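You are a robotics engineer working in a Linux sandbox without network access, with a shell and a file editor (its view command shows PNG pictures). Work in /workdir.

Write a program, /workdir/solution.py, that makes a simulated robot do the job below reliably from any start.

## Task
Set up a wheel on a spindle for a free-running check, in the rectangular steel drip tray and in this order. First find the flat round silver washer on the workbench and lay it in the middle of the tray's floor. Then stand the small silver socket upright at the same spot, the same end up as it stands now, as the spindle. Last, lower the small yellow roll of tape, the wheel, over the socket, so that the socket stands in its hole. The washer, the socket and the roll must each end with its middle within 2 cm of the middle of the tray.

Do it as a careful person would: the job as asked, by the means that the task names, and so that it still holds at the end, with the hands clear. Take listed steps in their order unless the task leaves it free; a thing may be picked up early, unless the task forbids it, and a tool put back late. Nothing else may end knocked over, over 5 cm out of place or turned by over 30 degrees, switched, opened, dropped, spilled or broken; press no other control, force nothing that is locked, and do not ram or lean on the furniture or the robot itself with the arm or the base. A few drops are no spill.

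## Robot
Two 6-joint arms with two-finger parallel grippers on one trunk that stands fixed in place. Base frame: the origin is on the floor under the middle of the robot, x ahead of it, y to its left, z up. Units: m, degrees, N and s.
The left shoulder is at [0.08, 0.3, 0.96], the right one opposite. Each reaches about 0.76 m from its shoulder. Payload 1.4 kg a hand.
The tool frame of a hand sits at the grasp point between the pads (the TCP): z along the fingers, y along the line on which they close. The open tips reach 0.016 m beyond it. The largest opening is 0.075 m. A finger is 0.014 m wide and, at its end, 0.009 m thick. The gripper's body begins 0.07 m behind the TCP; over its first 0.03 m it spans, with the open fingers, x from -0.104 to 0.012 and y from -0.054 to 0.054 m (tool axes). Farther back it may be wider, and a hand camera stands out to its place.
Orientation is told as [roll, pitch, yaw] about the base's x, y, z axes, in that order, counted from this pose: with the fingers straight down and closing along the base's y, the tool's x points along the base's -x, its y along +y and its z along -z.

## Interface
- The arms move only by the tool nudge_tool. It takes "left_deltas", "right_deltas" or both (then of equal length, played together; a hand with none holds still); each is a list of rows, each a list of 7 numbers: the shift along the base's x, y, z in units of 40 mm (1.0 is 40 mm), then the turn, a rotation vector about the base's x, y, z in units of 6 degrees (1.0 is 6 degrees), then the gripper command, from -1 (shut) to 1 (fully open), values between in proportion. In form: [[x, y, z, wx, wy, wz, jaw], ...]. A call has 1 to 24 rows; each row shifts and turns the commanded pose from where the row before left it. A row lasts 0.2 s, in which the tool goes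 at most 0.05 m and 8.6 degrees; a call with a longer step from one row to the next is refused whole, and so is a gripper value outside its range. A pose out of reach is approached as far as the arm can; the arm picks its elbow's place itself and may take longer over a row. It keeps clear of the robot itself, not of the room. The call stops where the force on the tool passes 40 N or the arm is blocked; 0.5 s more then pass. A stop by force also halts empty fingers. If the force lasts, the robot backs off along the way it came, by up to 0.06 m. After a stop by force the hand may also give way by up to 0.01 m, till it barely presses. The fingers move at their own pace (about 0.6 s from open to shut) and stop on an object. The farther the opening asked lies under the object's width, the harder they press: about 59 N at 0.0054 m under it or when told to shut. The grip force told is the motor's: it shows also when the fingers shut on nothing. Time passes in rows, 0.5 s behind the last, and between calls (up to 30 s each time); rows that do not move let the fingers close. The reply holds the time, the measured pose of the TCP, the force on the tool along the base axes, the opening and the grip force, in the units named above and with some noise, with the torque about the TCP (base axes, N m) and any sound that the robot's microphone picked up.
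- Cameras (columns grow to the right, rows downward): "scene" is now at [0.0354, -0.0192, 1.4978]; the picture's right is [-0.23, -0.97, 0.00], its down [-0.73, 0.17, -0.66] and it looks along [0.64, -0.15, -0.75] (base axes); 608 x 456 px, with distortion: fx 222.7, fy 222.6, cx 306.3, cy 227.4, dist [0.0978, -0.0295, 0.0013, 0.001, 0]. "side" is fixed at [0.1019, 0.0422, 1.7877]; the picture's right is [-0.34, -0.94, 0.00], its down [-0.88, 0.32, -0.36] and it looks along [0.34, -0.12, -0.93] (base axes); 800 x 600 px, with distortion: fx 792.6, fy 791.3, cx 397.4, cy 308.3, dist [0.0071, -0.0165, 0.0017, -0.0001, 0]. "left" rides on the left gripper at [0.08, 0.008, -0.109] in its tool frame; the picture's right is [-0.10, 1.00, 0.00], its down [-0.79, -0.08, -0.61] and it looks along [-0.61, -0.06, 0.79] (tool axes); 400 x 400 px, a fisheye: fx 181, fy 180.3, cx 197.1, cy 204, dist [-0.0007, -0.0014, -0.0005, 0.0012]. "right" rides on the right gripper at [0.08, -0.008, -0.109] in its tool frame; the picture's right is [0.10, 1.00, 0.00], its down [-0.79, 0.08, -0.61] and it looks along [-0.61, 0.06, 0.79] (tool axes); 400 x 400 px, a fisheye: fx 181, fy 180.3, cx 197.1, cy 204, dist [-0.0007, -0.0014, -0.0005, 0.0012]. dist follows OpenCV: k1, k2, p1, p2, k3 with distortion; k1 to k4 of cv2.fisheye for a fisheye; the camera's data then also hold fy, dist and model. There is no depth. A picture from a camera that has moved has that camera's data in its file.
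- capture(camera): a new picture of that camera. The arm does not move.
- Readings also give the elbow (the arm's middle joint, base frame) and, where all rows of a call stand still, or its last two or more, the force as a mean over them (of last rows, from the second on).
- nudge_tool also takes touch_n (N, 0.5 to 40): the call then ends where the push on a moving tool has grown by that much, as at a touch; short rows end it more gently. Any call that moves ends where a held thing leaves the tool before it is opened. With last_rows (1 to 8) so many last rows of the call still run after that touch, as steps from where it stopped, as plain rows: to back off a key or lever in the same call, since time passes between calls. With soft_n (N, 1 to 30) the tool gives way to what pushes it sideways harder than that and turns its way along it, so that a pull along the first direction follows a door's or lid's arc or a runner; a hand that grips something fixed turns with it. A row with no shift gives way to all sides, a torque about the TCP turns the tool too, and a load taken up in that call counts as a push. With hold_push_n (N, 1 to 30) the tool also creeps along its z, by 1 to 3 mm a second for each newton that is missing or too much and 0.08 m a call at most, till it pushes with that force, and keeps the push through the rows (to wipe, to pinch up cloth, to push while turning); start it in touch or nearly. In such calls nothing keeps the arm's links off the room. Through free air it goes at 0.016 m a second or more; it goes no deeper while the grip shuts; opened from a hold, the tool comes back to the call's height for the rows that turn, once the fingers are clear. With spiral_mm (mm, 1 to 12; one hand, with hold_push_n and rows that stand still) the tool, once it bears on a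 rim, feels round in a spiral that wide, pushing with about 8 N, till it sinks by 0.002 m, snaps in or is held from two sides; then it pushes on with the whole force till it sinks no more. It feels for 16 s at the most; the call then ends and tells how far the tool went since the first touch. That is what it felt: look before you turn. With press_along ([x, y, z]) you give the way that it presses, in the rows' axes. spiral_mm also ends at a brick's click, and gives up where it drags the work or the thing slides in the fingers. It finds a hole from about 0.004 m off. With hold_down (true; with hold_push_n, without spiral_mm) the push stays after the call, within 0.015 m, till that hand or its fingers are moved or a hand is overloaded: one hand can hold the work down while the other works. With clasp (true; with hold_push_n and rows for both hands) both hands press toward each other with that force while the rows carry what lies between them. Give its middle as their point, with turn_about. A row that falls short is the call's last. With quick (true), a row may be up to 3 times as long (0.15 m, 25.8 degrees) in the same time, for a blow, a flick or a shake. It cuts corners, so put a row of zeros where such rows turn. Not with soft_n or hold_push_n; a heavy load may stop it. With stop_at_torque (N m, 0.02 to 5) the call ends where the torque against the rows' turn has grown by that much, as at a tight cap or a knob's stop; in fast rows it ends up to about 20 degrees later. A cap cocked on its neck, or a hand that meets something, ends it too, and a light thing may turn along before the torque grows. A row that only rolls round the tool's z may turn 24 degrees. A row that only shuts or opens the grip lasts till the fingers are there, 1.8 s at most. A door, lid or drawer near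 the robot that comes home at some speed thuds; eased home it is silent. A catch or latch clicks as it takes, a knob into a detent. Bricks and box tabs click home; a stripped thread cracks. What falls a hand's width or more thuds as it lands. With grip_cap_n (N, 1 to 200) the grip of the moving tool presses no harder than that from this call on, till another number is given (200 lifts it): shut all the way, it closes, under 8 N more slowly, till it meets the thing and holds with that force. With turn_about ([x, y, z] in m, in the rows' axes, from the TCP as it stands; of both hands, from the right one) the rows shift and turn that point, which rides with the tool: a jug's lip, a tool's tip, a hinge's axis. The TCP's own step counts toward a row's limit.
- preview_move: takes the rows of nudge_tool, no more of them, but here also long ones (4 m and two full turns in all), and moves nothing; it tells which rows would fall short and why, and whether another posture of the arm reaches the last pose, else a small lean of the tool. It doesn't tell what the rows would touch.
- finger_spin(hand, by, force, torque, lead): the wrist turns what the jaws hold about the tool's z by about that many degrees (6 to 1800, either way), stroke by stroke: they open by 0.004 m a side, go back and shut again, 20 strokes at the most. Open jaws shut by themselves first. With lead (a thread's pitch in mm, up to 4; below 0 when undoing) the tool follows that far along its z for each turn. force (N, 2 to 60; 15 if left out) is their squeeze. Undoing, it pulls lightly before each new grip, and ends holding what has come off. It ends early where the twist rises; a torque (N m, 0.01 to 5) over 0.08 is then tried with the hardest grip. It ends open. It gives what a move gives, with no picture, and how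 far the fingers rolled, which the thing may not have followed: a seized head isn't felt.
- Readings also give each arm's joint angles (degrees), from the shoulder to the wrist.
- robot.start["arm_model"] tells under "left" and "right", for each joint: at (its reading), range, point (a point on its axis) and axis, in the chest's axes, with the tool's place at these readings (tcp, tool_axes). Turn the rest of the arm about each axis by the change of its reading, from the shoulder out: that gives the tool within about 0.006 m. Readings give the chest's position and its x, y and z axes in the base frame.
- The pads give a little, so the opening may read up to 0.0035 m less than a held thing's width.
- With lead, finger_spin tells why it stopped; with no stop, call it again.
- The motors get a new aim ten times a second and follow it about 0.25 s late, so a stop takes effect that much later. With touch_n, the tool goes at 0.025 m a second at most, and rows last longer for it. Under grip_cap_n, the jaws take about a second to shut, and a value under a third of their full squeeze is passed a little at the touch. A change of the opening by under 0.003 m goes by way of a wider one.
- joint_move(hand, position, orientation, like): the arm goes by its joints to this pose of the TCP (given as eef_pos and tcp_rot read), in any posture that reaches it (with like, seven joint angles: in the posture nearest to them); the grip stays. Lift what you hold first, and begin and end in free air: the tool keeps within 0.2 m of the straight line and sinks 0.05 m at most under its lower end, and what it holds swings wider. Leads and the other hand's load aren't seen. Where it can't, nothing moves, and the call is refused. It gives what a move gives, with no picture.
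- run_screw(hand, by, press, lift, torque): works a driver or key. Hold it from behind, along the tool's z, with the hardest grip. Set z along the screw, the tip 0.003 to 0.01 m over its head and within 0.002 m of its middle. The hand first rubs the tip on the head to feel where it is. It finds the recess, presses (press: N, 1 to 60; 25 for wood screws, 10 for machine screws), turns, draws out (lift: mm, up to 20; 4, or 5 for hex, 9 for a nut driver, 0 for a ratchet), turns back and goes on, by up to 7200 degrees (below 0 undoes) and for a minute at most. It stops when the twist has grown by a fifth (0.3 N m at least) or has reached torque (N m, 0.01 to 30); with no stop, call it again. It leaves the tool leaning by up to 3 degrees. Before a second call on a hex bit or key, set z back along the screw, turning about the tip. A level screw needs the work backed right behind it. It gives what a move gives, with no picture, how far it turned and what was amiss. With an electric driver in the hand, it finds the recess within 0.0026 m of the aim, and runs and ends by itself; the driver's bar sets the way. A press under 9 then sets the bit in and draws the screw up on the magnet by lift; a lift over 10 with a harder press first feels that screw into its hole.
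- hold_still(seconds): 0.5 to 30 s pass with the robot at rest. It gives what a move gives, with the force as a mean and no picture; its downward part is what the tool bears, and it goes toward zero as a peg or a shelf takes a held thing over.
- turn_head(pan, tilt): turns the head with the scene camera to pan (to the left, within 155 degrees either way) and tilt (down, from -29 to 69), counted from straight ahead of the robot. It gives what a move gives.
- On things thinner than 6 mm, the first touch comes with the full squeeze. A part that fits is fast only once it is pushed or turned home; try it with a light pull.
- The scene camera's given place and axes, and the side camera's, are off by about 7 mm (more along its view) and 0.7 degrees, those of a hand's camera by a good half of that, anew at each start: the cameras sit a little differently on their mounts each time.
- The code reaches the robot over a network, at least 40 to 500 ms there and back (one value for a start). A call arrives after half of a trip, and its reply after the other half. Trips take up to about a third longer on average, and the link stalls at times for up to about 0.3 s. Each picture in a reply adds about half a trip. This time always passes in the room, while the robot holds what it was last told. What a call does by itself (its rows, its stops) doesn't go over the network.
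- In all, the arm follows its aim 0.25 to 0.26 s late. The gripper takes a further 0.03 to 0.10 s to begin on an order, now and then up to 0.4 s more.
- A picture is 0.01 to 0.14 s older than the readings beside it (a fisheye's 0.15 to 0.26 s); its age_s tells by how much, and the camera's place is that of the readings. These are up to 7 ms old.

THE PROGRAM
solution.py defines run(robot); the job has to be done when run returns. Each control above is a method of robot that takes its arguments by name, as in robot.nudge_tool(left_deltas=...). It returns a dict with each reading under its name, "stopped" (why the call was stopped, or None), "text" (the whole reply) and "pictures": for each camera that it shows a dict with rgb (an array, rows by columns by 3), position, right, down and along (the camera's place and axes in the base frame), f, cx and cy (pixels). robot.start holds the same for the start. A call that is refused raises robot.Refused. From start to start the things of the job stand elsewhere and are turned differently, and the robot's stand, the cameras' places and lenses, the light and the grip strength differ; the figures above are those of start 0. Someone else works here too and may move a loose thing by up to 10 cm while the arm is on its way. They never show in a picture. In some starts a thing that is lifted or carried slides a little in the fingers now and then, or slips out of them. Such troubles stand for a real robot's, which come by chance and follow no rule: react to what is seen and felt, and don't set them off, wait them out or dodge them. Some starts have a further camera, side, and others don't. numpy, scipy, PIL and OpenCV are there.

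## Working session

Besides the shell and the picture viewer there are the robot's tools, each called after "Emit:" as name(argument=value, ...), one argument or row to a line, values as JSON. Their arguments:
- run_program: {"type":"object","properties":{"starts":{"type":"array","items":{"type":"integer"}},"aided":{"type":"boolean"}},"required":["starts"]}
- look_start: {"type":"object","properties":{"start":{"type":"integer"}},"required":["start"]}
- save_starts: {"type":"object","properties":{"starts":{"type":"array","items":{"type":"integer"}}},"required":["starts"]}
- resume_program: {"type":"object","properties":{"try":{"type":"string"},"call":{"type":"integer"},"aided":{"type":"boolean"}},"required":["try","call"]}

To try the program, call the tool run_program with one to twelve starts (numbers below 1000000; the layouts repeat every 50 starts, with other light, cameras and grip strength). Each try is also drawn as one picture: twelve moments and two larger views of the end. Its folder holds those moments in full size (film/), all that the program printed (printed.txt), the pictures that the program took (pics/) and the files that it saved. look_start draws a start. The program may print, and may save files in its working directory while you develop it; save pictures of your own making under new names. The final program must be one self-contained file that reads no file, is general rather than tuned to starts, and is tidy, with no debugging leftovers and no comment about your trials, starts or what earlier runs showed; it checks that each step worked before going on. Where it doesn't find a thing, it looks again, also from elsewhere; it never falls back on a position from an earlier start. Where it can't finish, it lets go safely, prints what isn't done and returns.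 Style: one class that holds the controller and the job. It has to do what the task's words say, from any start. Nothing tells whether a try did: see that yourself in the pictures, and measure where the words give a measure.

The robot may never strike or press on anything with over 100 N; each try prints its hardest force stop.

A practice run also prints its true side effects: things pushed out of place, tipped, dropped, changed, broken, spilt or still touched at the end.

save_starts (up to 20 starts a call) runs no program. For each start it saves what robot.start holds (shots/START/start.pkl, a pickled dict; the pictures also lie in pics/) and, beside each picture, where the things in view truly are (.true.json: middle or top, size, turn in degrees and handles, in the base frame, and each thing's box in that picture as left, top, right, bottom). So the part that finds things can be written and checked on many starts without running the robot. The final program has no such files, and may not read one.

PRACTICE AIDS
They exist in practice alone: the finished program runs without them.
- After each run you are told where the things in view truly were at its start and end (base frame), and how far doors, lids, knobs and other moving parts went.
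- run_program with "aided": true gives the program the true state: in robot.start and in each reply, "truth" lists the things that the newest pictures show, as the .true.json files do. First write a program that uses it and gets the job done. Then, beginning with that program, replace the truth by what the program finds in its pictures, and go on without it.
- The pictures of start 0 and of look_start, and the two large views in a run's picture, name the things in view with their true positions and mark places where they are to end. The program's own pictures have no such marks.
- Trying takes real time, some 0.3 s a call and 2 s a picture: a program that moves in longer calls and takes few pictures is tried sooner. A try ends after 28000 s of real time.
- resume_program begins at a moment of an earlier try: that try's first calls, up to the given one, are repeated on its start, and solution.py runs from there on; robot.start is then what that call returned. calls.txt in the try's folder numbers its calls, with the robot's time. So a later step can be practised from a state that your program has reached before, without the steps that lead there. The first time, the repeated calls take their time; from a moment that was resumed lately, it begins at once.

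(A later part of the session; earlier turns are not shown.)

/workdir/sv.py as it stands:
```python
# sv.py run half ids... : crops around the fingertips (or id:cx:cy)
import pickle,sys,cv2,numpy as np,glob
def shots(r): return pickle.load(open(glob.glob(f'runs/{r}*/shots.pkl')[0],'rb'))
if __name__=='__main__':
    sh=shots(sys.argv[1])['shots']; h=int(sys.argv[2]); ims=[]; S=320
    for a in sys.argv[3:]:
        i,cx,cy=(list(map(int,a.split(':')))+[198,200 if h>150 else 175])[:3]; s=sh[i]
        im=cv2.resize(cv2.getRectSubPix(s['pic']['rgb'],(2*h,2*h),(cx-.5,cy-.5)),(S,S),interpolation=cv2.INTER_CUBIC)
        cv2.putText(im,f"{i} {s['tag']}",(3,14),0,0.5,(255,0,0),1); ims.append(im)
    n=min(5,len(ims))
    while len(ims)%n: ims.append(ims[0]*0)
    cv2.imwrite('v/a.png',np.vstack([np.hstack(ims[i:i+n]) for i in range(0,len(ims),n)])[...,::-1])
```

```bash
cd /workdir && cat s_geo.py dbg.py x_drop.py
```

```text
"""Stacks a washer, a socket and a roll of tape in the middle of the drip tray.

The scene camera gives a rough map of the bench. The hand cameras then measure each part, and
the tray serves them as a landmark that corrects the arms' readings. A part's pose is its
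`middle` and the direction `up` of its own top. Lengths are in metres and angles in radians.
"""
from types import SimpleNamespace

import cv2
import numpy as np
from scipy.spatial.transform import Rotation

UP = np.array([0.0, 0.0, 1.0])

# The work. Parts are listed in the order in which they go into the tray. The fingers open `spare`
# wider than a part and pinch it `grip` over its middle, to within `aim` and with `squeeze` newtons.
# It is set down with a tilt of about `slant` at most, within `leeway` of its place.
PARTS = {
    "washer": SimpleNamespace(radius=0.012, bore=0.0065, height=0.0025, spare=0.014, grip=0.001, aim=0.0025,
                              squeeze=10, slant=0.25, leeway=0.009),
    "socket": SimpleNamespace(radius=0.009, bore=0.0062, height=0.028, spare=0.02, grip=-0.005, aim=0.005,
                              squeeze=30, slant=0.07, leeway=0.009),
    "tape": SimpleNamespace(radius=0.031, bore=0.0175, height=0.019, spare=0.013, grip=-0.004, aim=0.004,
                            squeeze=30, slant=0.05, leeway=0.012),
}
SOCKET_WAIST = (-0.01, -0.002)
TRAY_HALF, TRAY_CORNER, TRAY_HEIGHT, TRAY_FLOOR = np.array([0.14, 0.10]), 0.015, 0.05, 0.004
BENCH_Z, HOVER, CLUTTER_HEIGHT = 0.85, 0.08, 0.17
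CELL = 0.005
MAP_X, MAP_Y = np.arange(0.25, 0.95, CELL), np.arange(-0.7, 0.7, CELL)

# The robot. Shapes are in the tool frame, with a finger's y counted from its pad.
SHOULDERS = {"left": np.array([0.06, 0.3, 0.96]), "right": np.array([0.06, -0.3, 0.96])}
UPPER_ARM, FOREARM, WRIST, LONGEST_STRETCH, ELBOW_STRAIGHT = 0.264, 0.2523, 0.074, 0.505, 0.24
JOINT_LIMITS = [1.45, 1.2, 1.9]  # of the wrist's three joints
JOINT_FRICTION = np.radians([0.14, 0.7, 0.45, 0.33, 0.15, 0.1])
FINGERS_DOWN = np.diag([-1.0, 1.0, -1.0])
FULL_OPENING, PINCH = 0.075, np.array([0.004, 0, 0.015])
FINGER_END = np.array([(0.007, 0, 0.016), (-0.007, 0, 0.016)])
FINGER_EDGES = [[(0.0025, 0, 0.0158), (-0.0165, 0, 0.0038)], [(0.0055, 0.0035, 0.0133), (0.0055, 0.0072, -0.0082)],
                [(0.0045, 0.001, 0.0168), (0.0045, 0.002, 0.0168)]]
FINGER_HULLS = [[(0.0045, 0, 0.017), (0.0045, 0.003, 0.017), (0.0055, 0.0072, -0.008), (-0.0165, 0, 0.0038), (-0.05, 0, -0.03)],
                [(0.0055, 0.0072, -0.008), (0.0055, 0.026, -0.055), (0.0055, 0.022, -0.07), (-0.09, 0, -0.07), (-0.05, 0, -0.03)]]
BODY_HULL = [(x, y, z) for x in (0.012, -0.1) for y in (-0.048, 0.048) for z in (-0.067, -0.09)]
FINGER_BALLS = [(0, 0.004, 0.009, 0.008), (0, 0.005, -0.008, 0.008), (-0.003, 0.009, -0.03, 0.01), (-0.005, 0.015, -0.052, 0.012),
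                (-0.021, 0.004, -0.002, 0.008), (-0.04, 0.005, -0.028, 0.007), (-0.065, 0.006, -0.052, 0.008)]
BODY_BALLS = [(x, y, -0.085, 0.018) for x in (-0.004, -0.046, -0.088) for y in (-0.04, 0, 0.04)] + [(-0.044, 0, -0.14, 0.04)]
CAMERA_BALLS = [(0.02, 0, -0.112, 0.011), (0.04, 0, -0.112, 0.011), (0.06, 0, -0.112, 0.011), (0.087, 0, -0.118, 0.021)]
LEANS, SWIVELS = np.radians(np.arange(-32, 61, 4)), np.radians(np.arange(-110, 111, 10))
HEAD_POSES = [(0, 55), (-20, 50), (20, 50)]


# ---------------------------------------------------------------- geometry

def turn(rotvec):
    return Rotation.from_rotvec(np.reshape(rotvec, (-1, 3))).as_matrix().reshape(np.shape(rotvec) + (3,))


def rotvec_of(matrix):
    return Rotation.from_matrix(matrix).as_rotvec()


def yaw_matrix(angle):
    return turn(np.asarray(angle, float)[..., None] * UP)


def bearing(v):
    return np.arctan2(v[..., 1], v[..., 0])


def level_distance(a, b):
    return np.linalg.norm((a - b)[..., :2], axis=-1)


def unit(v):
    return v / (np.linalg.norm(v, axis=-1, keepdims=True) + 1e-12)


def dot(a, b):
    return (a * b).sum(-1)


def grid(*axes):
    return np.stack(np.meshgrid(*axes, indexing="ij"), -1).reshape(-1, len(axes))


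def ring(radius, height, count, first=0, last=360):
    """Points on a level circle, or on its arc between two angles in degrees."""
    angles = np.radians(first + (np.arange(count) + 0.5) * (last - first) / count)
    return np.c_[radius * np.cos(angles), radius * np.sin(angles), np.full(count, height)]


def disc(centre, radius, step=0.0015):
    """Points that fill a level circle."""
    offsets = np.arange(-radius, radius + step, step)
    points = centre + grid(offsets, offsets, [0])
    return points[level_distance(points, centre) <= radius]


def frame(up, toward):
    """Axes whose z is `up` and whose x points as nearly as it can along `toward`."""
    x = unit(toward - dot(toward, up)[..., None] * up)
    return np.stack([x, np.cross(up, x), up + 0 * x], -1)


def tool_axes(heading, lean):
    """Fingers that close along a level line and point forward of straight down by `lean`."""
    return yaw_matrix(heading) @ turn(np.asarray(lean)[..., None] * [0, -1, 0]) @ FINGERS_DOWN


def grip_position(name, middle, axes):
    """Where the TCP is when the fingers hold a resting part. They take it higher up where the camera would meet the bench."""
    tcp = middle + PARTS[name].grip * UP - axes @ PINCH
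    camera_height = (tcp + axes @ CAMERA_BALLS[-1][:3])[..., 2:] - BENCH_Z
    return tcp + np.clip(0.022 - camera_height, 0, max(-PARTS[name].grip, 0)) * UP


def creep(axes):
    """How a leaning hand slides for each length that it is pressed down."""
    return axes[:, 2] * [0.6, 0.6, 0]


def hold_up(pressed, sent, made):
    """How far a hand has been sent in vain, after one more move. A move that is half made or more clears the count."""
    share = sent @ made / (sent @ sent + 1e-12)
    return pressed + np.linalg.norm(sent) * (1 - max(share, 0)) if share < 0.5 else 0.0


def half_height(name, up):
    """How far a part reaches above and below its middle."""
    return abs(up[2]) * PARTS[name].height / 2 + np.hypot(*up[:2]) * PARTS[name].radius


def seated(up):
    """A part's `up` in the tool frame, once the pads have squared it by its ends or by its side."""
    return unit(up * ([0, 1, 0] if abs(up[1]) > 0.7 else [1, 0, 1]))


def span(name, up):
    """How wide a part is between the pads, given its `up` in the tool frame."""
    return PARTS[name].height if abs(up[1]) > 0.7 else 2 * PARTS[name].radius


def is_lying(up):
    return up[2] < 0.5


def earlier_parts(name):
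    return list(PARTS)[:list(PARTS).index(name)]


def arm_joints(hand, tcp, axes):
    """The six joint angles for a tool pose, and the distance from shoulder to wrist."""
    x, y, z = np.moveaxis(axes, -1, 0)
    cross_point = tcp - 0.1664 * z - 0.044 * x - SHOULDERS[hand]
    outward = unit(cross_point * [1, 1, 0])
    sideways = np.cross(UP, outward)
    link = unit(z - dot(z, sideways)[..., None] * sideways)
    wrist = cross_point - WRIST * link
    ahead, above = dot(wrist, outward) - 0.02, wrist[..., 2]
    stretch = np.hypot(ahead, above)
    bend = np.arccos(np.clip((stretch ** 2 - UPPER_ARM ** 2 - FOREARM ** 2) / (2 * UPPER_ARM * FOREARM), -0.999, 0.999))
    shoulder = np.arctan2(ahead, above) - np.arctan2(FOREARM * np.sin(bend), UPPER_ARM + FOREARM * np.cos(bend))
    elbow = bend + ELBOW_STRAIGHT
    pitch = np.arctan2(-link[..., 2], dot(link, outward)) + np.pi / 2 - shoulder - elbow
    hinge = np.cross(link, sideways)
    roll = np.arctan2(dot(hinge, y), -dot(hinge, x))
    return np.stack([bearing(cross_point), shoulder, elbow, pitch, np.arcsin(dot(z, sideways)), roll], -1), stretch


def swing(joints, others):
    """How unlike two postures are. The readings' errors change most as the base and the wrist swing."""
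    return np.abs((joints - others) * [1, 0.3, 0.3, 0.3, 1, 1]).max()


def hand_balls(opening):
    """Balls (x, y, z, radius) that cover the hand, those of its camera last."""
    fingers = [(x, side * (opening / 2 + y), z, r) for side in (-1, 1) for x, y, z, r in FINGER_BALLS]
    return np.array(fingers + BODY_BALLS + CAMERA_BALLS)


def map_value(layer, points):
    rows = np.clip(np.round((points[..., 0] - MAP_X[0]) / CELL).astype(int), 0, len(MAP_X) - 1)
    cols = np.clip(np.round((points[..., 1] - MAP_Y[0]) / CELL).astype(int), 0, len(MAP_Y) - 1)
    return layer[rows, cols]


# ================= development layer =================
import pickle as _pk, traceback as _tb, copy as _cp
np.set_printoptions(precision=1,suppress=True,linewidth=220,sign=' ',floatmode='fixed')
_TN={'washer':'washer','socket':'socket','tape':'insulating tape'}
class _Rob:
    def __init__(s,r): s.r=r; s.start=r.start; s.Refused=r.Refused; s.truth=None; s.shots=[]; s.job=None; s.n=0; s.last={}
    def __getattr__(s,k):
        f=getattr(s.r,k)
        def g(**a):
            s.n+=1; r=f(**a)
            if k=='capture':
                s.truth=r.get('truth')
                for t in s.truth or []: s.last[t['name']]=t
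                s.shots.append(dict(cam=a['camera'],pic=r['pictures'][a['camera']],st={k:v for k,v in s.job.readings.items() if k not in('pictures','truth','arm_model')},truth=s.truth,call=s.n,tag=s.job.tag,before=s.job.snap()))
            elif 'sound' in r.get('text',''): print('   SOUND',[l for l in r['text'].split('\n') if 'sound' in l])
            return r
        return g
class Dbg(WheelJob):
    ROUNDS=45
    tag=''
    def snap(s): return _cp.deepcopy(dict(arms=s.arms,tray=s.tray,parts=s.parts,held=s.held,ruled_out=s.ruled_out))
    def say(s,*a): _log.append(' '.join(map(str,(f"[{s.robot.n:3d}]",)+a)))
    def terr(s,name,mid):
        t=[t for t in s.robot.truth or [] if t['name']==_TN[name]]; tr=s.robot.last.get('drip tray')
        if not t or tr is None or mid is None: return ''
        t=t[0]; a=np.radians(tr['yaw']); b=bearing(s.tray.rotation[:,0]); d=(b-a+np.pi/2)%np.pi-np.pi/2
        p=yaw_matrix(d)@(np.array(t['centre'])-[*tr.get('top',tr.get('centre'))[:2],.85])+s.tray.centre
        return f"err {(mid-p)*1e3} tilt {t.get('tilt')}"
    def lying(s,p): return f'LYING {np.degrees(bearing(p.up)):.0f} ({p.top_hints@p.up:.2f})' if is_lying(p.up) else ''
    def survey(s):
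        s.tag='survey'; super().survey(); s.say('survey tray',s.tray.centre*1e3,np.degrees(bearing(s.tray.rotation[:,0])).round(1))
        for n,p in s.parts.items():
            if not p.sure: s.say('   ',n,p.middle*1e3,s.terr(n,p.middle))
    def look(s,h,touching=False):
        b=s.arms[h].bias[2]; _last['track_tray']=None
        v=super().look(h,touching); a=s.arms[h]; s.robot.shots[-1]['after']=s.snap(); s.robot.shots[-1]['doubt']=v['doubt']; f=_last.get('track_tray')
        s.say(f'#{len(s.robot.shots)-1}',h[0],s.pose(h)[0]*1e3,'b',a.bias*1e3,'tw',np.degrees(rotvec_of(a.twist)),f'w {s.width(h)*1e3:.1f}',f'tray {f.support:.2f} {f.shown:.2f}' if f else '',f'TOUCH {(a.bias[2]-b)*1e3:.1f}' if touching else ''); return v
    def sight(s,v,n,within):
        _q.clear(); r=super().sight(v,n,within); p=s.parts[n]
        s.say(f'    {n} r{within} q',' '.join(f'{x:.2f}' for x in _q),'' if r else 'NONE',p.middle*1e3,s.lying(p),s.terr(n,p.middle)); return r
    def follow(s,v,n):
        _q.clear(); r=super().follow(v,n); p=s.parts[n]
        s.say(f'    {n} follow q',' '.join(f'{x:.2f}' for x in _q),'' if r else 'NONE',p.middle*1e3,s.lying(p),s.terr(n,p.middle)); return r
    def check_hold(s,v):
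        _q.clear(); super().check_hold(v)
        s.say(f'    held q',' '.join(f'{x:.2f}' for x in _q),'off',s.held.offset[::2]*1e3,s.terr(s.held.name,s.held_pose()[0]))
    def route(s,n,t):
        r=super().route(n,t)
        hl=lambda A:'-' if A is None else f'{np.degrees(bearing(np.cross(A[:,1],UP))):.0f}/{np.degrees(np.arctan2(-A[2,0],-A[2,2])):.0f}'
        s.say(f'route {n} {r.hand} cost {r.cost:.1f} head/lean {hl(r.pick_axes)} {hl(r.put_axes)}','tray' if r.into_tray else f'RELAY {r.place*1e3}'); return r
    def step(s,h,t,A):
        p=s.pose(h)[0]; super().step(h,t,A); q,Q=s.pose(h)
        _steps.append((s.robot.n,h,t-p,q-t,rotvec_of(Q@A.T),s.readings[h+'_contact_force'],s.tag))
    def sink(s,h,t,A,b):
        k=len(_steps); r=super().sink(h,t,A,b); s.say(f'  sink {r} at',(s.pose(h)[0]-t)*1e3,'short',np.array([x[3][2] for x in _steps[k:]])*1e3); return r
    def play(s,h,rows,**o):
        b=s.reading(h)
        try: super().play(h,rows,**o)
        finally: _plays.append((s.robot.n,h,np.array(rows),b,s.reading(h),s.readings[h+'_contact_force'],s.readings[h+'_torque'],s.readings['stopped'],s.tag))
    def set_opening(s,h,o,q=200):
        super().set_opening(h,o,q)
        if q<200: s.say(f'  shut: w {s.width(h)*1e3:.1f} F {s.readings[h+"_gripper_force"]}')
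    def pick(s,n,*a): s.tag='pick '+n; super().pick(n,*a)
    def put(s,*a):
        s.tag='put '+s.held.name; super().put(*a); s.say('  put done q',' '.join(f'{x:.2f}' for x in _q))
    def level(s,h): s.tag='level'; super().level(h)
_log=[]; _print=print; _said=[]
def print(*a):
    t=' '.join(map(str,a)); _log.append(t)
    if _said.count(t)<2: _print(t)
    _said.append(t)
_last={}; _steps=[]; _plays=[]; _q=[]
def _wrap(n):
    f=globals()[n]
    def g(*a,**k):
        _last[n]=f(*a,**k)
        if n=='fit_part': _q.append(_last[n].quality)
        return _last[n]
    globals()[n]=g
for _n in('track_tray','fit_part'): _wrap(_n)
def run(robot):
    r=_Rob(robot); j=Dbg(r); r.job=j
    try: j.run()
    except Exception: print(_tb.format_exc())
    finally: open('log.txt','w').write('\n'.join(_log)); _pk.dump(dict(shots=r.shots,steps=_steps,plays=_plays),open('shots.pkl','wb'))
class Exp(Dbg):
    ROUNDS=40
    dropped=()
    def put(s,route):
        n,h=s.held.name,s.held.hand
        if n not in s.dropped:
            s.dropped+=(n,)
            rng=np.random.default_rng(int(s.tray.centre[0]*1e5)+len(s.dropped))
            tcp,A=s.pose(h); goal=route.place+HOVER*UP-route.put_axes@s.held.offset
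            f=rng.uniform(0,1); s.travel(h,tcp+f*(goal-tcp),turn(f*rotvec_of(route.put_axes@A.T))@A)
            o=s.arms[h].opening; s.set_opening(h,0.075 if n=='tape' else 0.03); s.set_opening(h,o)
            print('dropped',n,round(f,2),'wall',s.wall_distance(s.held_pose()[0]).round(3))
        super().put(route)
Dbg=Exp
```

```bash
cd /workdir && cat s_vis.py
```

```text
# ---------------------------------------------------------------- pictures

def make_view(picture):
    """A picture with its camera's pose, its grey and yellow channels and a mask of usable pixels."""
    rgb = picture["rgb"].astype(np.float32)
    warm = np.minimum(rgb[..., 0], rgb[..., 1])
    rows, cols = warm.shape
    usable = np.zeros((rows, cols), np.float32)
    if picture["model"] == "fisheye":
        cv2.circle(usable, (cols // 2, rows // 2 + 1), cols // 2 - 7, 1, -1)
    else:
        usable[2:-2, 2:-2] = 1
    return dict(picture, position=np.array(picture["position"], float), usable=usable,
                axes=np.array([picture[key] for key in ("right", "down", "along")]),
                grey=cv2.cvtColor(rgb, cv2.COLOR_RGB2GRAY), yellow=255 * (warm - rgb[..., 2]) / (warm + 30))


def project(view, points):
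    """Pixel positions of points."""
    q = (points - view["position"]) @ view["axes"].T
    x, y, z, k = q[..., 0], q[..., 1], q[..., 2], view["dist"]
    if view["model"] == "fisheye":
        r = np.hypot(x, y) + 1e-9
        t = np.arctan2(r, z)
        s = t * t
        gain = t * (1 + s * (k[0] + s * (k[1] + s * (k[2] + s * k[3])))) / r
        u, v = x * gain, y * gain
    else:
        z = np.maximum(z, 1e-3)
        x, y = x / z, y / z
        s = np.minimum(x * x + y * y, 3.0)
        gain = 1 + s * (k[0] + s * (k[1] + s * k[4]))
        u = x * gain + 2 * k[2] * x * y + k[3] * (s + 2 * x * x)
        v = y * gain + 2 * k[3] * x * y + k[2] * (s + 2 * y * y)
    return np.stack([view["f"] * u + view["cx"], view["fy"] * v + view["cy"]], -1)


def sample(image, pixels):
    """Bilinear samples of an image at a two-dimensional array of pixels; zero outside it."""
    return cv2.remap(image, pixels.astype(np.float32), None, cv2.INTER_LINEAR)


def silhouette(view, corners):
    """The pixels that a convex body covers."""
    edges = np.linspace(corners[:, None], corners[None], 6).reshape(-1, 3)
    mask = np.zeros(view["grey"].shape, np.float32)
    return cv2.fillConvexPoly(mask, cv2.convexHull(np.round(project(view, edges)).astype(np.int32)), 1)


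def hide(view, bodies):
    """The same view without the pixels that these convex bodies cover."""
    return dict(view, usable=np.prod([view["usable"]] + [1 - silhouette(view, body) for body in bodies], 0))


def hand_bodies(tcp, axes, opening):
    fingers = [[(x, side * (opening / 2 + y), z) for x, y, z in hull] for side in (-1, 1) for hull in FINGER_HULLS]
    return [np.array(hull) @ axes.T + tcp for hull in fingers + [BODY_HULL]]


def part_body(name, middle, up, margin):
    part = PARTS[name]
    ends = np.vstack([ring(part.radius + margin, side * (part.height + margin) / 2, 16) for side in (-1, 1)])
    return ends @ frame(up, np.cross(up, [1, 1, 1])).T + middle


def tray_body(tray, margin=0.005):
    return grid([-1, 1], [-1, 1], [0, 1]) * [*(TRAY_HALF + margin), TRAY_HEIGHT] @ tray.rotation.T + tray.centre


def tray_walls(tray):
    corners = tray_body(tray, 0.003).reshape(2, 2, 2, 3)
    return [*corners.reshape(2, 4, 3), *corners.swapaxes(0, 1).reshape(2, 4, 3)]


# ---------------------------------------------------------------- outlines and their fit

UPRIGHT, LEANING, LYING = UP[None], unit(ring(0.22, 1, 6)), ring(1, 0, 12, 0, 180)


def curve(points, along, out, sign=0, weight=1.0):
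    """Edge samples: `sign` says whether the picture mostly gets brighter (1) or darker (-1) toward `out`."""
    n = len(points)
    return dict(points=points, along=np.broadcast_to(along, (n, 3)), out=np.broadcast_to(out, (n, 3)),
                sign=np.full(n, sign), weight=np.full(n, weight))


def joined(curves):
    return {key: np.concatenate([c[key] for c in curves]) for key in curves[0]}


def arc(radius, height, count, first=0, last=360, weight=1.0):
    out = ring(1, 0, count, first, last)
    return curve(radius * out + height * UP, np.cross(UP, out), out, 0, weight)


def tray_outline(eye, spacing=0.01):
    """The rim, and the foot of each inner wall that an eye (in the tray's frame) sees."""
    curves = []
    for out in ring(1, 0, 4, -45, 315):
        along = np.cross(UP, out)
        reach, span = abs(out[:2]) @ TRAY_HALF, abs(along[:2]) @ TRAY_HALF - TRAY_CORNER
        line = np.linspace(-span, span, int(2 * span / spacing) + 1)[:, None] * along
        inset, inward = (0.0015, -1) if eye @ out < reach else (0, 1)
        curves.append(curve(line + (reach - inset) * out + TRAY_HEIGHT * UP, along, -inward * out, 1))
        foot = line + (reach - 0.004) * out + 0.008 * UP
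        at_rim = foot + (eye - foot) * (TRAY_HEIGHT - 0.008) / max(eye[2] - 0.008, 1e-3)
        seen = (np.abs(at_rim[:, :2]) < TRAY_HALF - 0.01).all(1)
        curves.append(curve(foot[seen], along, out + UP, -1, 0.15))
    return joined(curves)


def part_outline(name, eye):
    """The edges of a hollow cylinder that an eye (in the part's frame) sees."""
    part = PARTS[name]
    toward = np.degrees(bearing(eye))
    half = np.degrees(np.arccos(min(part.radius / np.hypot(*eye[:2]), 1)))
    face_open = min(abs(unit(eye)[2]) / 0.4, 1)
    curves = []
    for end in (-part.height / 2, part.height / 2):
        face_seen = eye[2] / end > 1
        curves.append(arc(part.radius, end, 14, toward - half, toward + half, 0.35 * face_open if face_seen else 1.0))
        if face_seen:
            curves += [arc(part.radius, end, 14, toward + half, toward + 360 - half), arc(part.bore, end, 18, weight=face_open)]
    count = round(3 * part.height / part.radius)
    heights = ((np.arange(count)[:, None] + 0.5) / count - 0.5) * part.height * UP
    return joined(curves + [curve(part.radius * out + heights, UP, out) for out in ring(1, 0, 2, toward - 2 * half, toward + 2 * half)])


def finger_outline(opening):
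    """The silhouette of both fingertips as the hand's camera sees it, in the tool frame."""
    curves = []
    for side in (-1, 1):
        for ends, out, count, weight in zip(FINGER_EDGES, ([0, -side, 0], [0, side, 0], UP), (14, 14, 2), (1.0, 1.0, 3.0)):
            a, b = (np.array([x, side * (opening / 2 + y), z]) for x, y, z in ends)
            curves.append(curve(np.linspace(a, b, count), unit(b - a), np.array(out, float), 1, weight))
    return joined(curves)


def edge_field(view, blur, channel="grey", faint=3.0):
    """Edge direction per pixel as a doubled-angle vector, of length near 1 on a clear edge."""
    image = cv2.GaussianBlur(view[channel], (0, 0), 0.7)
    gx, gy = (cv2.Sobel(image, cv2.CV_32F, i, 1 - i, scale=0.125) for i in (1, 0))
    field = np.dstack([gx * gx - gy * gy, 2 * gx * gy]) * (view["usable"] / (gx * gx + gy * gy + faint ** 2))[..., None]
    return cv2.GaussianBlur(field, (0, 0), blur)


def short_edges(field):
    """The same field without the edges that run on for longer than a part is wide."""
    soft = cv2.GaussianBlur(field, (0, 0), 1.0)
    angle = np.arctan2(soft[..., 1], soft[..., 0]) / 2
    along, pixels = np.dstack([-np.sin(angle), np.cos(angle)]), np.dstack(np.indices(angle.shape)[::-1])
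    runs = [np.mean([dot(sample(soft, pixels + way * far * along), unit(soft)) > 0.2 for far in (12, 20, 28, 36)], 0) for way in (1, -1)]
    return field * np.clip(2.5 - 2.5 * np.maximum(*runs), 0, 1).astype(np.float32)[..., None]


def outline_scores(view, field, outline, centres, rotations):
    """How well an outline lies on the picture's edges, for each of many poses."""
    scores = []
    for i in range(0, len(centres), 4000):
        turned = np.swapaxes(rotations[i:i + 4000], 1, 2)
        points = outline["points"] @ turned + centres[i:i + 4000, None]
        pixels = project(view, points)
        t = unit(project(view, points + 1e-3 * outline["along"] @ turned) - pixels)
        f = sample(field, pixels)
        agree = f[..., 0] * (t[..., 1] ** 2 - t[..., 0] ** 2) - f[..., 1] * 2 * t[..., 0] * t[..., 1]
        scores.append(agree @ outline["weight"] / outline["weight"].sum())
    return np.concatenate(scores)


def match_edges(view, channel, outline, centre, rotation, reach):
    """For each outline sample the best edge within `reach` pixels: its pixel, normal, strength and visibility."""
    points = outline["points"] @ rotation.T + centre
    pixels = project(view, points)
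    along = unit(project(view, points + 1e-3 * outline["along"] @ rotation.T) - pixels)
    normal = along[:, ::-1] * [1, -1]
    outward = project(view, points + 1e-3 * outline["out"] @ rotation.T) - pixels
    normal *= np.where(dot(normal, outward) < 0, -1, 1)[:, None]
    steps = np.arange(-reach - 1, reach + 1.01, 0.25)
    line = pixels[:, None] + steps[:, None] * normal[:, None]
    profile = sum(sample(view[channel], line + k * along[:, None]) for k in (-1, 0, 1)) / 3
    slope, steps = (profile[:, 6:] - profile[:, :-6]) / 1.5, steps[3:-3]
    sign = outline["sign"][:, None]
    slope = np.where(sign * slope < 0, 0.3, 1.0) * np.abs(slope)
    mid = slope[:, 1:-1]
    peaks = np.where((mid >= slope[:, :-2]) & (mid > slope[:, 2:]), np.maximum(mid, 0), 0)
    best = (np.sqrt(peaks) * np.exp(-0.5 * (steps[1:-1] / reach) ** 2)).argmax(1)
    rows = np.arange(len(best))
    before, peak, after = (slope[rows, best + k] for k in (0, 1, 2))
    offset = steps[best + 1] + 0.125 * np.clip((after - before) / (2 * peak - before - after + 1e-6), -1, 1)
    seen = sample(view["usable"], line).min(1) > 0.5
    return pixels + offset[:, None] * normal, normal, peaks[rows, best] * seen, seen


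def fit_pose(view, outline_for, centre, rotation, spread, reaches, channel="grey", start=np.zeros(6), pivot=None, faint=4.0):
    """Refine a rigid pose on the picture's edges. `spread` is the prior's deviation in shift (3) and turn (3)."""
    pivot = centre if pivot is None else pivot
    prior = np.diag(np.asarray(spread, float) ** -2.0)
    change = np.array(start, float)

    def posed(x):
        return pivot + turn(x[3:]) @ (centre - pivot) + x[:3], turn(x[3:]) @ rotation

    def misses(x):
        c, r = posed(x)
        return dot(project(view, outline["points"] @ r.T + c) - found, normal)

    for reach in reaches:
        at, turned = posed(change)
        outline = outline_for((view["position"] - at) @ turned)
        found, normal, strength, seen = match_edges(view, channel, outline, at, turned, reach)
        trust = outline["weight"] * strength ** 2 / (strength ** 2 + faint ** 2)
        miss = misses(change)
        jacobian = np.stack([(misses(change + 1e-5 * e) - miss) / 1e-5 for e in np.eye(6)], 1)
        step = np.zeros(6)
        for _ in range(4):
            w = trust / (1 + ((miss + jacobian @ step) / (0.35 * reach)) ** 2) ** 2
            step = -np.linalg.solve(jacobian.T @ (w[:, None] * jacobian) + prior, jacobian.T @ (w * miss) + prior @ change)
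        change = change + step
    hits = trust @ np.exp(-0.5 * (misses(change) / 0.6) ** 2)
    visible = outline["weight"] @ seen
    at, turned = posed(change)
    return SimpleNamespace(centre=at, rotation=turned, change=change, merit=hits - 0.5 * change @ prior @ change,
                           support=hits / max(visible, 1e-6), shown=visible / outline["weight"].sum())


def best_apart(scores, places, count, apart):
    """Indices of the best scores, no two of whose places lie nearer than `apart`."""
    scores, chosen = scores.copy(), []
    while len(chosen) < count and len(scores) and scores.max() > -1:
        chosen.append(scores.argmax())
        scores[np.linalg.norm(places - places[chosen[-1]], axis=1) < apart] = -1
    return chosen


def search_tray(view):
    """The best fit of the tray anywhere on the bench."""
    poses = grid(np.arange(0.3, 0.76, 0.012), np.arange(-0.45, 0.45, 0.012), np.radians(np.arange(0, 180, 6)))
    centres = np.c_[poses[:, :2], np.full(len(poses), BENCH_Z)]
    outline = tray_outline(UP, 0.025)
    rim = {key: value[outline["weight"] == 1] for key, value in outline.items()}
    scores = outline_scores(view, edge_field(view, 1.8, faint=8), rim, centres, yaw_matrix(poses[:, 2]))
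    spread = [0.02, 0.02, 0.008, 0.012, 0.012, 0.1]
    starts = [(centres[i], yaw_matrix(poses[i, 2])) for i in best_apart(scores, poses * [1, 1, 0.15], 8, 0.02)]
    for reaches in ((4, 3, 2, 2, 1.5, 1.5), (3, 2, 1.5, 1.5)):
        best = max((fit_pose(view, tray_outline, *start, spread, reaches) for start in starts), key=lambda fit: fit.merit)
        near = best.centre * [1, 1, 0] + grid([-0.005, 0, 0.005], [-0.005, 0, 0.005], [BENCH_Z])
        starts = [(centre, yaw_matrix(bearing(best.rotation[:, 0]))) for centre in near]
    return best


def track_tray(view, tray, tcp, spread):
    """The tray's pose in the view of a hand whose own pose is off by about `spread`."""
    draws = np.random.default_rng(0).normal(size=(6000, 6)) * spread
    turns = turn(draws[:, 3:])
    outline = tray_outline((view["position"] - tray.centre) @ tray.rotation, 0.02)
    scores = outline_scores(view, edge_field(view, 2.5, faint=8), outline,
                            tcp + turns @ (tray.centre - tcp) + draws[:, :3], turns @ tray.rotation)
    starts = [np.zeros(6), *draws[np.argsort(-scores)[:8]]]
    fits = [fit_pose(view, tray_outline, tray.centre, tray.rotation, spread, (8, 6, 4, 3, 2, 2, 1.5), start=start, pivot=tcp)
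            for start in starts]
    return max(fits, key=lambda fit: fit.merit)


def fit_fingers(view, opening):
    """Where the fingers appear, against where they should, in a view given in the tool frame."""
    outline = finger_outline(opening)
    ray = unit(PINCH - view["position"])
    across, depths = np.arange(-14, 15) / 1000, np.arange(-21, 22, 3) / 1000
    shifts = grid(across, across, depths) @ np.array([[0, 1, 0], np.cross(ray, [0, 1, 0]), ray])
    points, shade = outline["points"] + shifts[:, None], np.log(view["grey"] + 10)
    outside, inside = (sample(shade, project(view, points + gap * outline["out"])) for gap in (0.002, -0.002))
    best = shifts[(np.minimum(outside - inside, 0.6) @ outline["weight"]).argmax()]
    return fit_pose(view, lambda eye: outline, np.zeros(3), np.eye(3), [0.01] * 3 + [1e-5] * 3, (3, 2, 1.5, 1.5),
                    start=[*best, 0, 0, 0], faint=10)


def surroundings(view, name, fit):
    """Weights that average over the pixels just around a fitted part."""
    near, far = (silhouette(view, part_body(name, fit.centre, fit.rotation[:, 2], margin)) for margin in (0.005, 0.016))
    around = (far > near) * view["usable"]
    return around / (around.sum() + 1)


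def fit_part(view, name, middles, ups):
    """The best fit of a part's outline, begun from the most promising of these middles and directions.

    A fit counts for less where the picture is full of edges, since almost any outline finds some there.
    """
    if name == "tape":
        channel, reaches, field = "yellow", (3, 2, 1.5, 1.5), edge_field(view, 1.5, "yellow")
    else:
        channel, reaches, field = "grey", (1.5, 1.5, 1, 1), short_edges(edge_field(view, 0.6))
    eyes = view["position"] - middles
    scores = np.array([outline_scores(view, field, part_outline(name, np.array([0.15, 0, eyes.mean(0) @ up])), middles,
                                      frame(up, eyes)) for up in ups])
    busy = np.linalg.norm(edge_field(view, 0.6, channel, faint=8), axis=2)
    fits, spread = [], [0.006] * 3 + [0.02, 0.02, 0.15 if is_lying(ups[0]) else 0.02]
    for i in best_apart(scores.max(0), middles, 5, 0.004):
        fit = fit_pose(view, lambda eye: part_outline(name, eye), middles[i], frame(ups[scores[:, i].argmax()], eyes[i]),
                       spread, reaches, channel, faint=3)
        fit.quality = ((scores[:, i].max() / max(fit.shown, 0.7) + fit.support * min(fit.shown / 0.6, 1)) / 2
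                       - 0.6 * (busy * surroundings(view, name, fit)).sum())
        fits.append(fit)
    return max(fits, key=lambda fit: fit.quality)


def likeliest_fit(fits):
    """The best of some fits, of which the earlier are likelier."""
    best = None
    for fit in fits:
        if best is None or fit.quality > best.quality + 0.03:
            best = fit
        if best.quality > 0.5:
            break
    return best


def on_ray(view, fit, planes):
    """The point on the line of sight to a fit that best suits its apparent size and these (normal, point, doubt) planes."""
    ray = fit.centre - view["position"]
    planes = [(unit(ray), fit.centre, 0.15 * ray @ ray), *planes]
    slopes = np.array([normal @ ray / doubt for normal, _, doubt in planes])
    misses = np.array([normal @ (point - fit.centre) / doubt for normal, point, doubt in planes])
    return fit.centre + ray * (slopes @ misses) / (slopes @ slopes)


def socket_top(view, fit):
    """A vector toward a lying socket's top, the end farther from the groove of its waist. The longer it is, the surer."""
    axis, toward = fit.rotation[:, 2], unit(view["position"] - fit.centre)
    axes = frame(axis, toward)
    roughness = []
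    for way in (1, -1):
        skin = np.array([ring(PARTS["socket"].radius, way * z, 15, -65, 65) for z in np.linspace(*SOCKET_WAIST, 9)])
        roughness.append(np.abs(np.diff(sample(view["grey"], project(view, skin @ axes.T + fit.centre)), axis=0)).mean())
    return axis * (1 - (axis @ toward) ** 2) * (roughness[0] - roughness[1]) / (sum(roughness) + 1e-6)


# ---------------------------------------------------------------- the bench from afar

def shade_pattern(name):
    """Points on and around a part that faces along x, and how light each looks from the head."""
    part = PARTS[name]
    r, h = part.radius, part.height
    if name == "socket":
        side = np.vstack([ring(r, z, 2, -50, 50) for z in (0.005, 0.01, 0.015, 0.02)])
        zones = [(ring(0.003, h, 6), -1), (side, -0.45)]
    else:
        zones = [(ring((r + part.bore) / 2, h, 14), 1), (ring(part.bore / 4, h, 4), -0.1)]
    for gap in (0.002, 0.005) if name == "washer" else (0.006, 0.012):
        zones += [(ring(r + gap, 0, 5, -90, 90), -0.2 * (gap < 0.003)), (ring(r + gap, h, 5, 90, 270), 0), (ring(r + gap, h / 2, 2), 0)]
    return np.vstack([points for points, _ in zones]), np.concatenate([np.full(len(points), shade) for points, shade in zones])


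def shade_scores(view, name, places):
    """The correlation of the picture with the light and dark of a part that stands on each of these places."""
    points, shades = shade_pattern(name)
    channel, noise = ("yellow", 15) if name == "tape" else ("grey", 2)
    image, scores = cv2.GaussianBlur(view[channel], (0, 0), 0.4), []
    for some in np.array_split(places, len(places) // 8000 + 1):
        pixels = project(view, points @ np.swapaxes(frame(UP, view["position"] - some), 1, 2) + some[:, None])
        seen, shown = sample(image, pixels), sample(view["usable"], pixels) > 0.9
        seen = shown * (seen - (dot(seen, shown) / (shown.sum(1) + 1e-6))[:, None])
        scores.append(seen @ unit(shades - shades.mean()) / np.sqrt(dot(seen, seen) + len(shades) * noise ** 2))
    return np.concatenate(scores)


def map_pixels(view):
    return project(view, grid(MAP_X, MAP_Y, [BENCH_Z]).reshape(len(MAP_X), len(MAP_Y), 3))


def wide_patches(cells, anchor):
    """Those of the cells that form wide patches which reach the anchor."""
    cells = cv2.morphologyEx(cells.astype(np.uint8), cv2.MORPH_OPEN, cv2.getStructuringElement(cv2.MORPH_ELLIPSE, (7, 7)))
    count, patches = cv2.connectedComponents(cells, connectivity=4)
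    return np.isin(patches, [k for k in range(1, count) if (patches[anchor] == k).any() and (patches == k).sum() > 600])


def bare_bench(view, tray):
    """The map cells that show bare bench: smooth, of the colour that prevails and joined to the tray."""
    pixels = map_pixels(view)
    shade = np.log(cv2.medianBlur(view["rgb"], 3).astype(np.float32) + 20)
    contrast = cv2.morphologyEx(shade, cv2.MORPH_GRADIENT, np.ones((3, 3))).max(2)
    behind_tray = sample(silhouette(view, tray_body(tray)), pixels)
    beside_tray = cv2.dilate(behind_tray, np.ones((1, 21))) > 0
    smooth = wide_patches((sample(contrast, pixels) < 0.08) & (behind_tray == 0) & (sample(view["usable"], pixels) > 0), beside_tray)
    x, y = np.meshgrid(MAP_X, MAP_Y, indexing="ij")
    terms, colours, plain = np.dstack([x ** 0, x, y, y * y]), sample(shade, pixels), smooth
    for tolerance in (0.4, 0.25, 0.15, 0.12):
        plain = smooth & (np.abs(colours - terms @ np.linalg.lstsq(terms[plain], colours[plain], rcond=None)[0]).max(2) < tolerance)
    return wide_patches(plain, beside_tray)


def clutter(view, bench):
    """The map cells behind the bench's front edge that show something other than bare bench."""
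    known = bench | (sample(view["usable"], map_pixels(view)) < 1)
    cells = ((np.cumsum(known, 0) > 0) & ~known).astype(np.uint8)
    return cv2.morphologyEx(cells, cv2.MORPH_OPEN, np.ones((8, 8))) > 0


def distance_to(cells):
    return CELL * cv2.distanceTransform((~cells).astype(np.uint8), cv2.DIST_L2, 5)
```

```bash
cd /workdir && cat lg.sh ov.py cm.py rm.py; ls runs | tail -30; ls runs/028_start135
```

```text
# compact log: lg.sh run from to
sed -n "$2,$3p" runs/$1*/log.txt | sed -E 's/ tw \[[^]]*\]//; s/ +/ /g; s/\[ /[/g' | cut -c1-130
# ov.py scale run ids... : full pictures with the believed tray / parts drawn in
import sys,cv2,copy,numpy as np
from types import SimpleNamespace as NS
from sv import shots
import sol as S
def job_of(s,key='after'):
    j=S.WheelJob.__new__(S.WheelJob); st=copy.deepcopy(s.get(key) or s['before'])
    if 'spots' in st:
        st['parts']={n:NS(middle=p+S.PARTS[n].height/2*S.UP,up=S.UP,sure=True) for n,p in st.pop('spots').items() if p is not None}
        st['ruled_out']={n:[] for n in S.PARTS}
    j.__dict__.update(st); j.readings=s['st']; j.last_seen={}; j.tried_axes=[]
    if j.held and not hasattr(j.held,'up'):
        j.held.up=S.UP@j.pose(j.held.hand)[1]; j.held.offset=j.held.offset+j.held.up*S.PARTS[j.held.name].height/2; j.parts.pop(j.held.name)
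    return j
def dots(im,uv,k,col):
    for p in uv: cv2.circle(im,tuple(np.round(((p+.5)*k-.5)*8).astype(int).clip(-1e5,1e5).astype(int).tolist()),8,col,-1,cv2.LINE_AA,3)
def part_px(v,n,m,up):
    F=S.frame(up,v['position']-m); return S.project(v,S.part_outline(n,(v['position']-m)@F)['points']@F.T+m)
def drawn(s,k,key='after'):
    j=job_of(s,key); v=S.make_view(s['pic'])
    im=cv2.resize(s['pic']['rgb'],None,fx=k,fy=k,interpolation=cv2.INTER_CUBIC)
    if s['cam'] in j.arms:
        v=j.hand_view(s['cam'],v); t=j.tray
        o=S.tray_outline((v['position']-t.centre)@t.rotation); P=o['points']@t.rotation.T+t.centre
        dots(im,S.project(v,P[o['weight']==1]),k,(255,0,0))
        for n,p in j.parts.items(): dots(im,part_px(v,n,p.middle,p.up)[::3],k,(0,255,0))
        if j.held: dots(im,part_px(v,j.held.name,*j.held_pose())[::3],k,(0,200,255))
    return im
if __name__=='__main__':
    k,H=(list(map(float,sys.argv[1].split(':')))+[0])[:2]; ims=[]
    for a in sys.argv[2:]:
        if '_' in a: r=a; sh=shots(r)['shots']; continue
        im=drawn(sh[int(a)],k); im=im[int((175-H)*k):int((175+H)*k),int((198-H)*k):int((198+H)*k)].copy() if H else im; cv2.putText(im,f"{r} {a} {sh[int(a)]['tag']}",(3,14),0,0.5,(255,255,0),1); ims.append(im)
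    n=min(len(ims),int(1650/ims[0].shape[1]))
    while len(ims)%n: ims.append(ims[0]*0)
    cv2.imwrite('v/a.png',np.vstack([np.hstack(ims[i:i+n]) for i in range(0,len(ims),n)])[...,::-1])
# cm.py idx... : clutter maps drawn into the head pictures of se_data
import sys,pickle,numpy as np,cv2,sol as S
from types import SimpleNamespace as NS
D=pickle.load(open('se_data.pkl','rb')); cache=pickle.load(open('se_cache.pkl','rb'))
def job(i):
    n,pic,truth=D[i]; S.search_tray=lambda v:cache[i]
    j=S.WheelJob.__new__(S.WheelJob); j.tray=j.held=None; j.parts={}; j.last_seen={}; j.ruled_out={k:[] for k in S.PARTS}; j.surveys=0
    j.park=j.forget_corrections=lambda h:None
    j.robot=NS(turn_head=lambda **k:None,capture=lambda camera:{'pictures':{'scene':pic}})
    c0=S.clutter; box={}
    def c(v,b): box['v']=v; return c0(v,b)
    S.clutter=c; j.survey(); S.clutter=c0
    return j,box['v']
if __name__=='__main__':
    ims=[]
    for a in sys.argv[1:]:
        i=[k for k,d in enumerate(D) if d[0].endswith('start'+a)][0]
        j,v=job(i); px=S.map_pixels(v); top=S.sample(v['rgb'],px).astype(np.uint8)
        k=4; im=cv2.resize(top[20:110,40:240],None,fx=k,fy=k,interpolation=cv2.INTER_CUBIC)
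        for layer,col in((j.bench,(0,255,0)),(j.room==0,(255,0,0))):
            m=cv2.resize(layer[20:110,40:240].astype(np.uint8),None,fx=k,fy=k,interpolation=0)
            cv2.drawContours(im,cv2.findContours(m,cv2.RETR_LIST,cv2.CHAIN_APPROX_NONE)[0],-1,col,1)
        im=im[::-1,::-1].copy(); cv2.putText(im,a,(3,14),0,0.5,(255,255,0),1); ims.append(im)
    while len(ims)%2: ims.append(ims[0]*0)
    cv2.imwrite('v/a.png',np.vstack([np.hstack(ims[i:i+2]) for i in range(0,len(ims),2)])[...,::-1])
import pickle,numpy as np,sol as S,cm,cv2
out=[]; keep={}
for i,d in enumerate(cm.D):
    if 'start' not in d[0]: continue
    hid=S.hide; box={}
    def h(v,b):
        box['v']=v; return hid(v,b)
    S.hide=h; j,_=cm.job(i); S.hide=hid; v=box['v']
    t=j.parts['tape']; room=S.distance_to(S.clutter(S.hide(v,[S.tray_body(j.tray,.015),S.part_body('tape',t.middle,t.up,.015)]),j.bench))
    for n in('washer','socket'):
        if n in j.parts: out.append((round(float(S.map_value(room,j.parts[n].middle))*1e3),round(float(S.map_value(j.room,j.parts[n].middle))*1e3),n,d[0][4:]))
print(sorted(out)[:14])
026_start106
026_start107
026_start108
026_start110
026_start112
026_start114
026_start115
026_start116
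026_start117
026_start118
027_start100
027_start114
027_start119
027_start120
027_start121
027_start122
027_start123
027_start124
027_start125
027_start126
027_start128
027_start129
028_start105
028_start130
028_start131
028_start132
028_start133
028_start135
028_start137
028_start139
calls.txt
film
film.png
log.txt
pics
printed.txt
shots.pkl
solution.py
```

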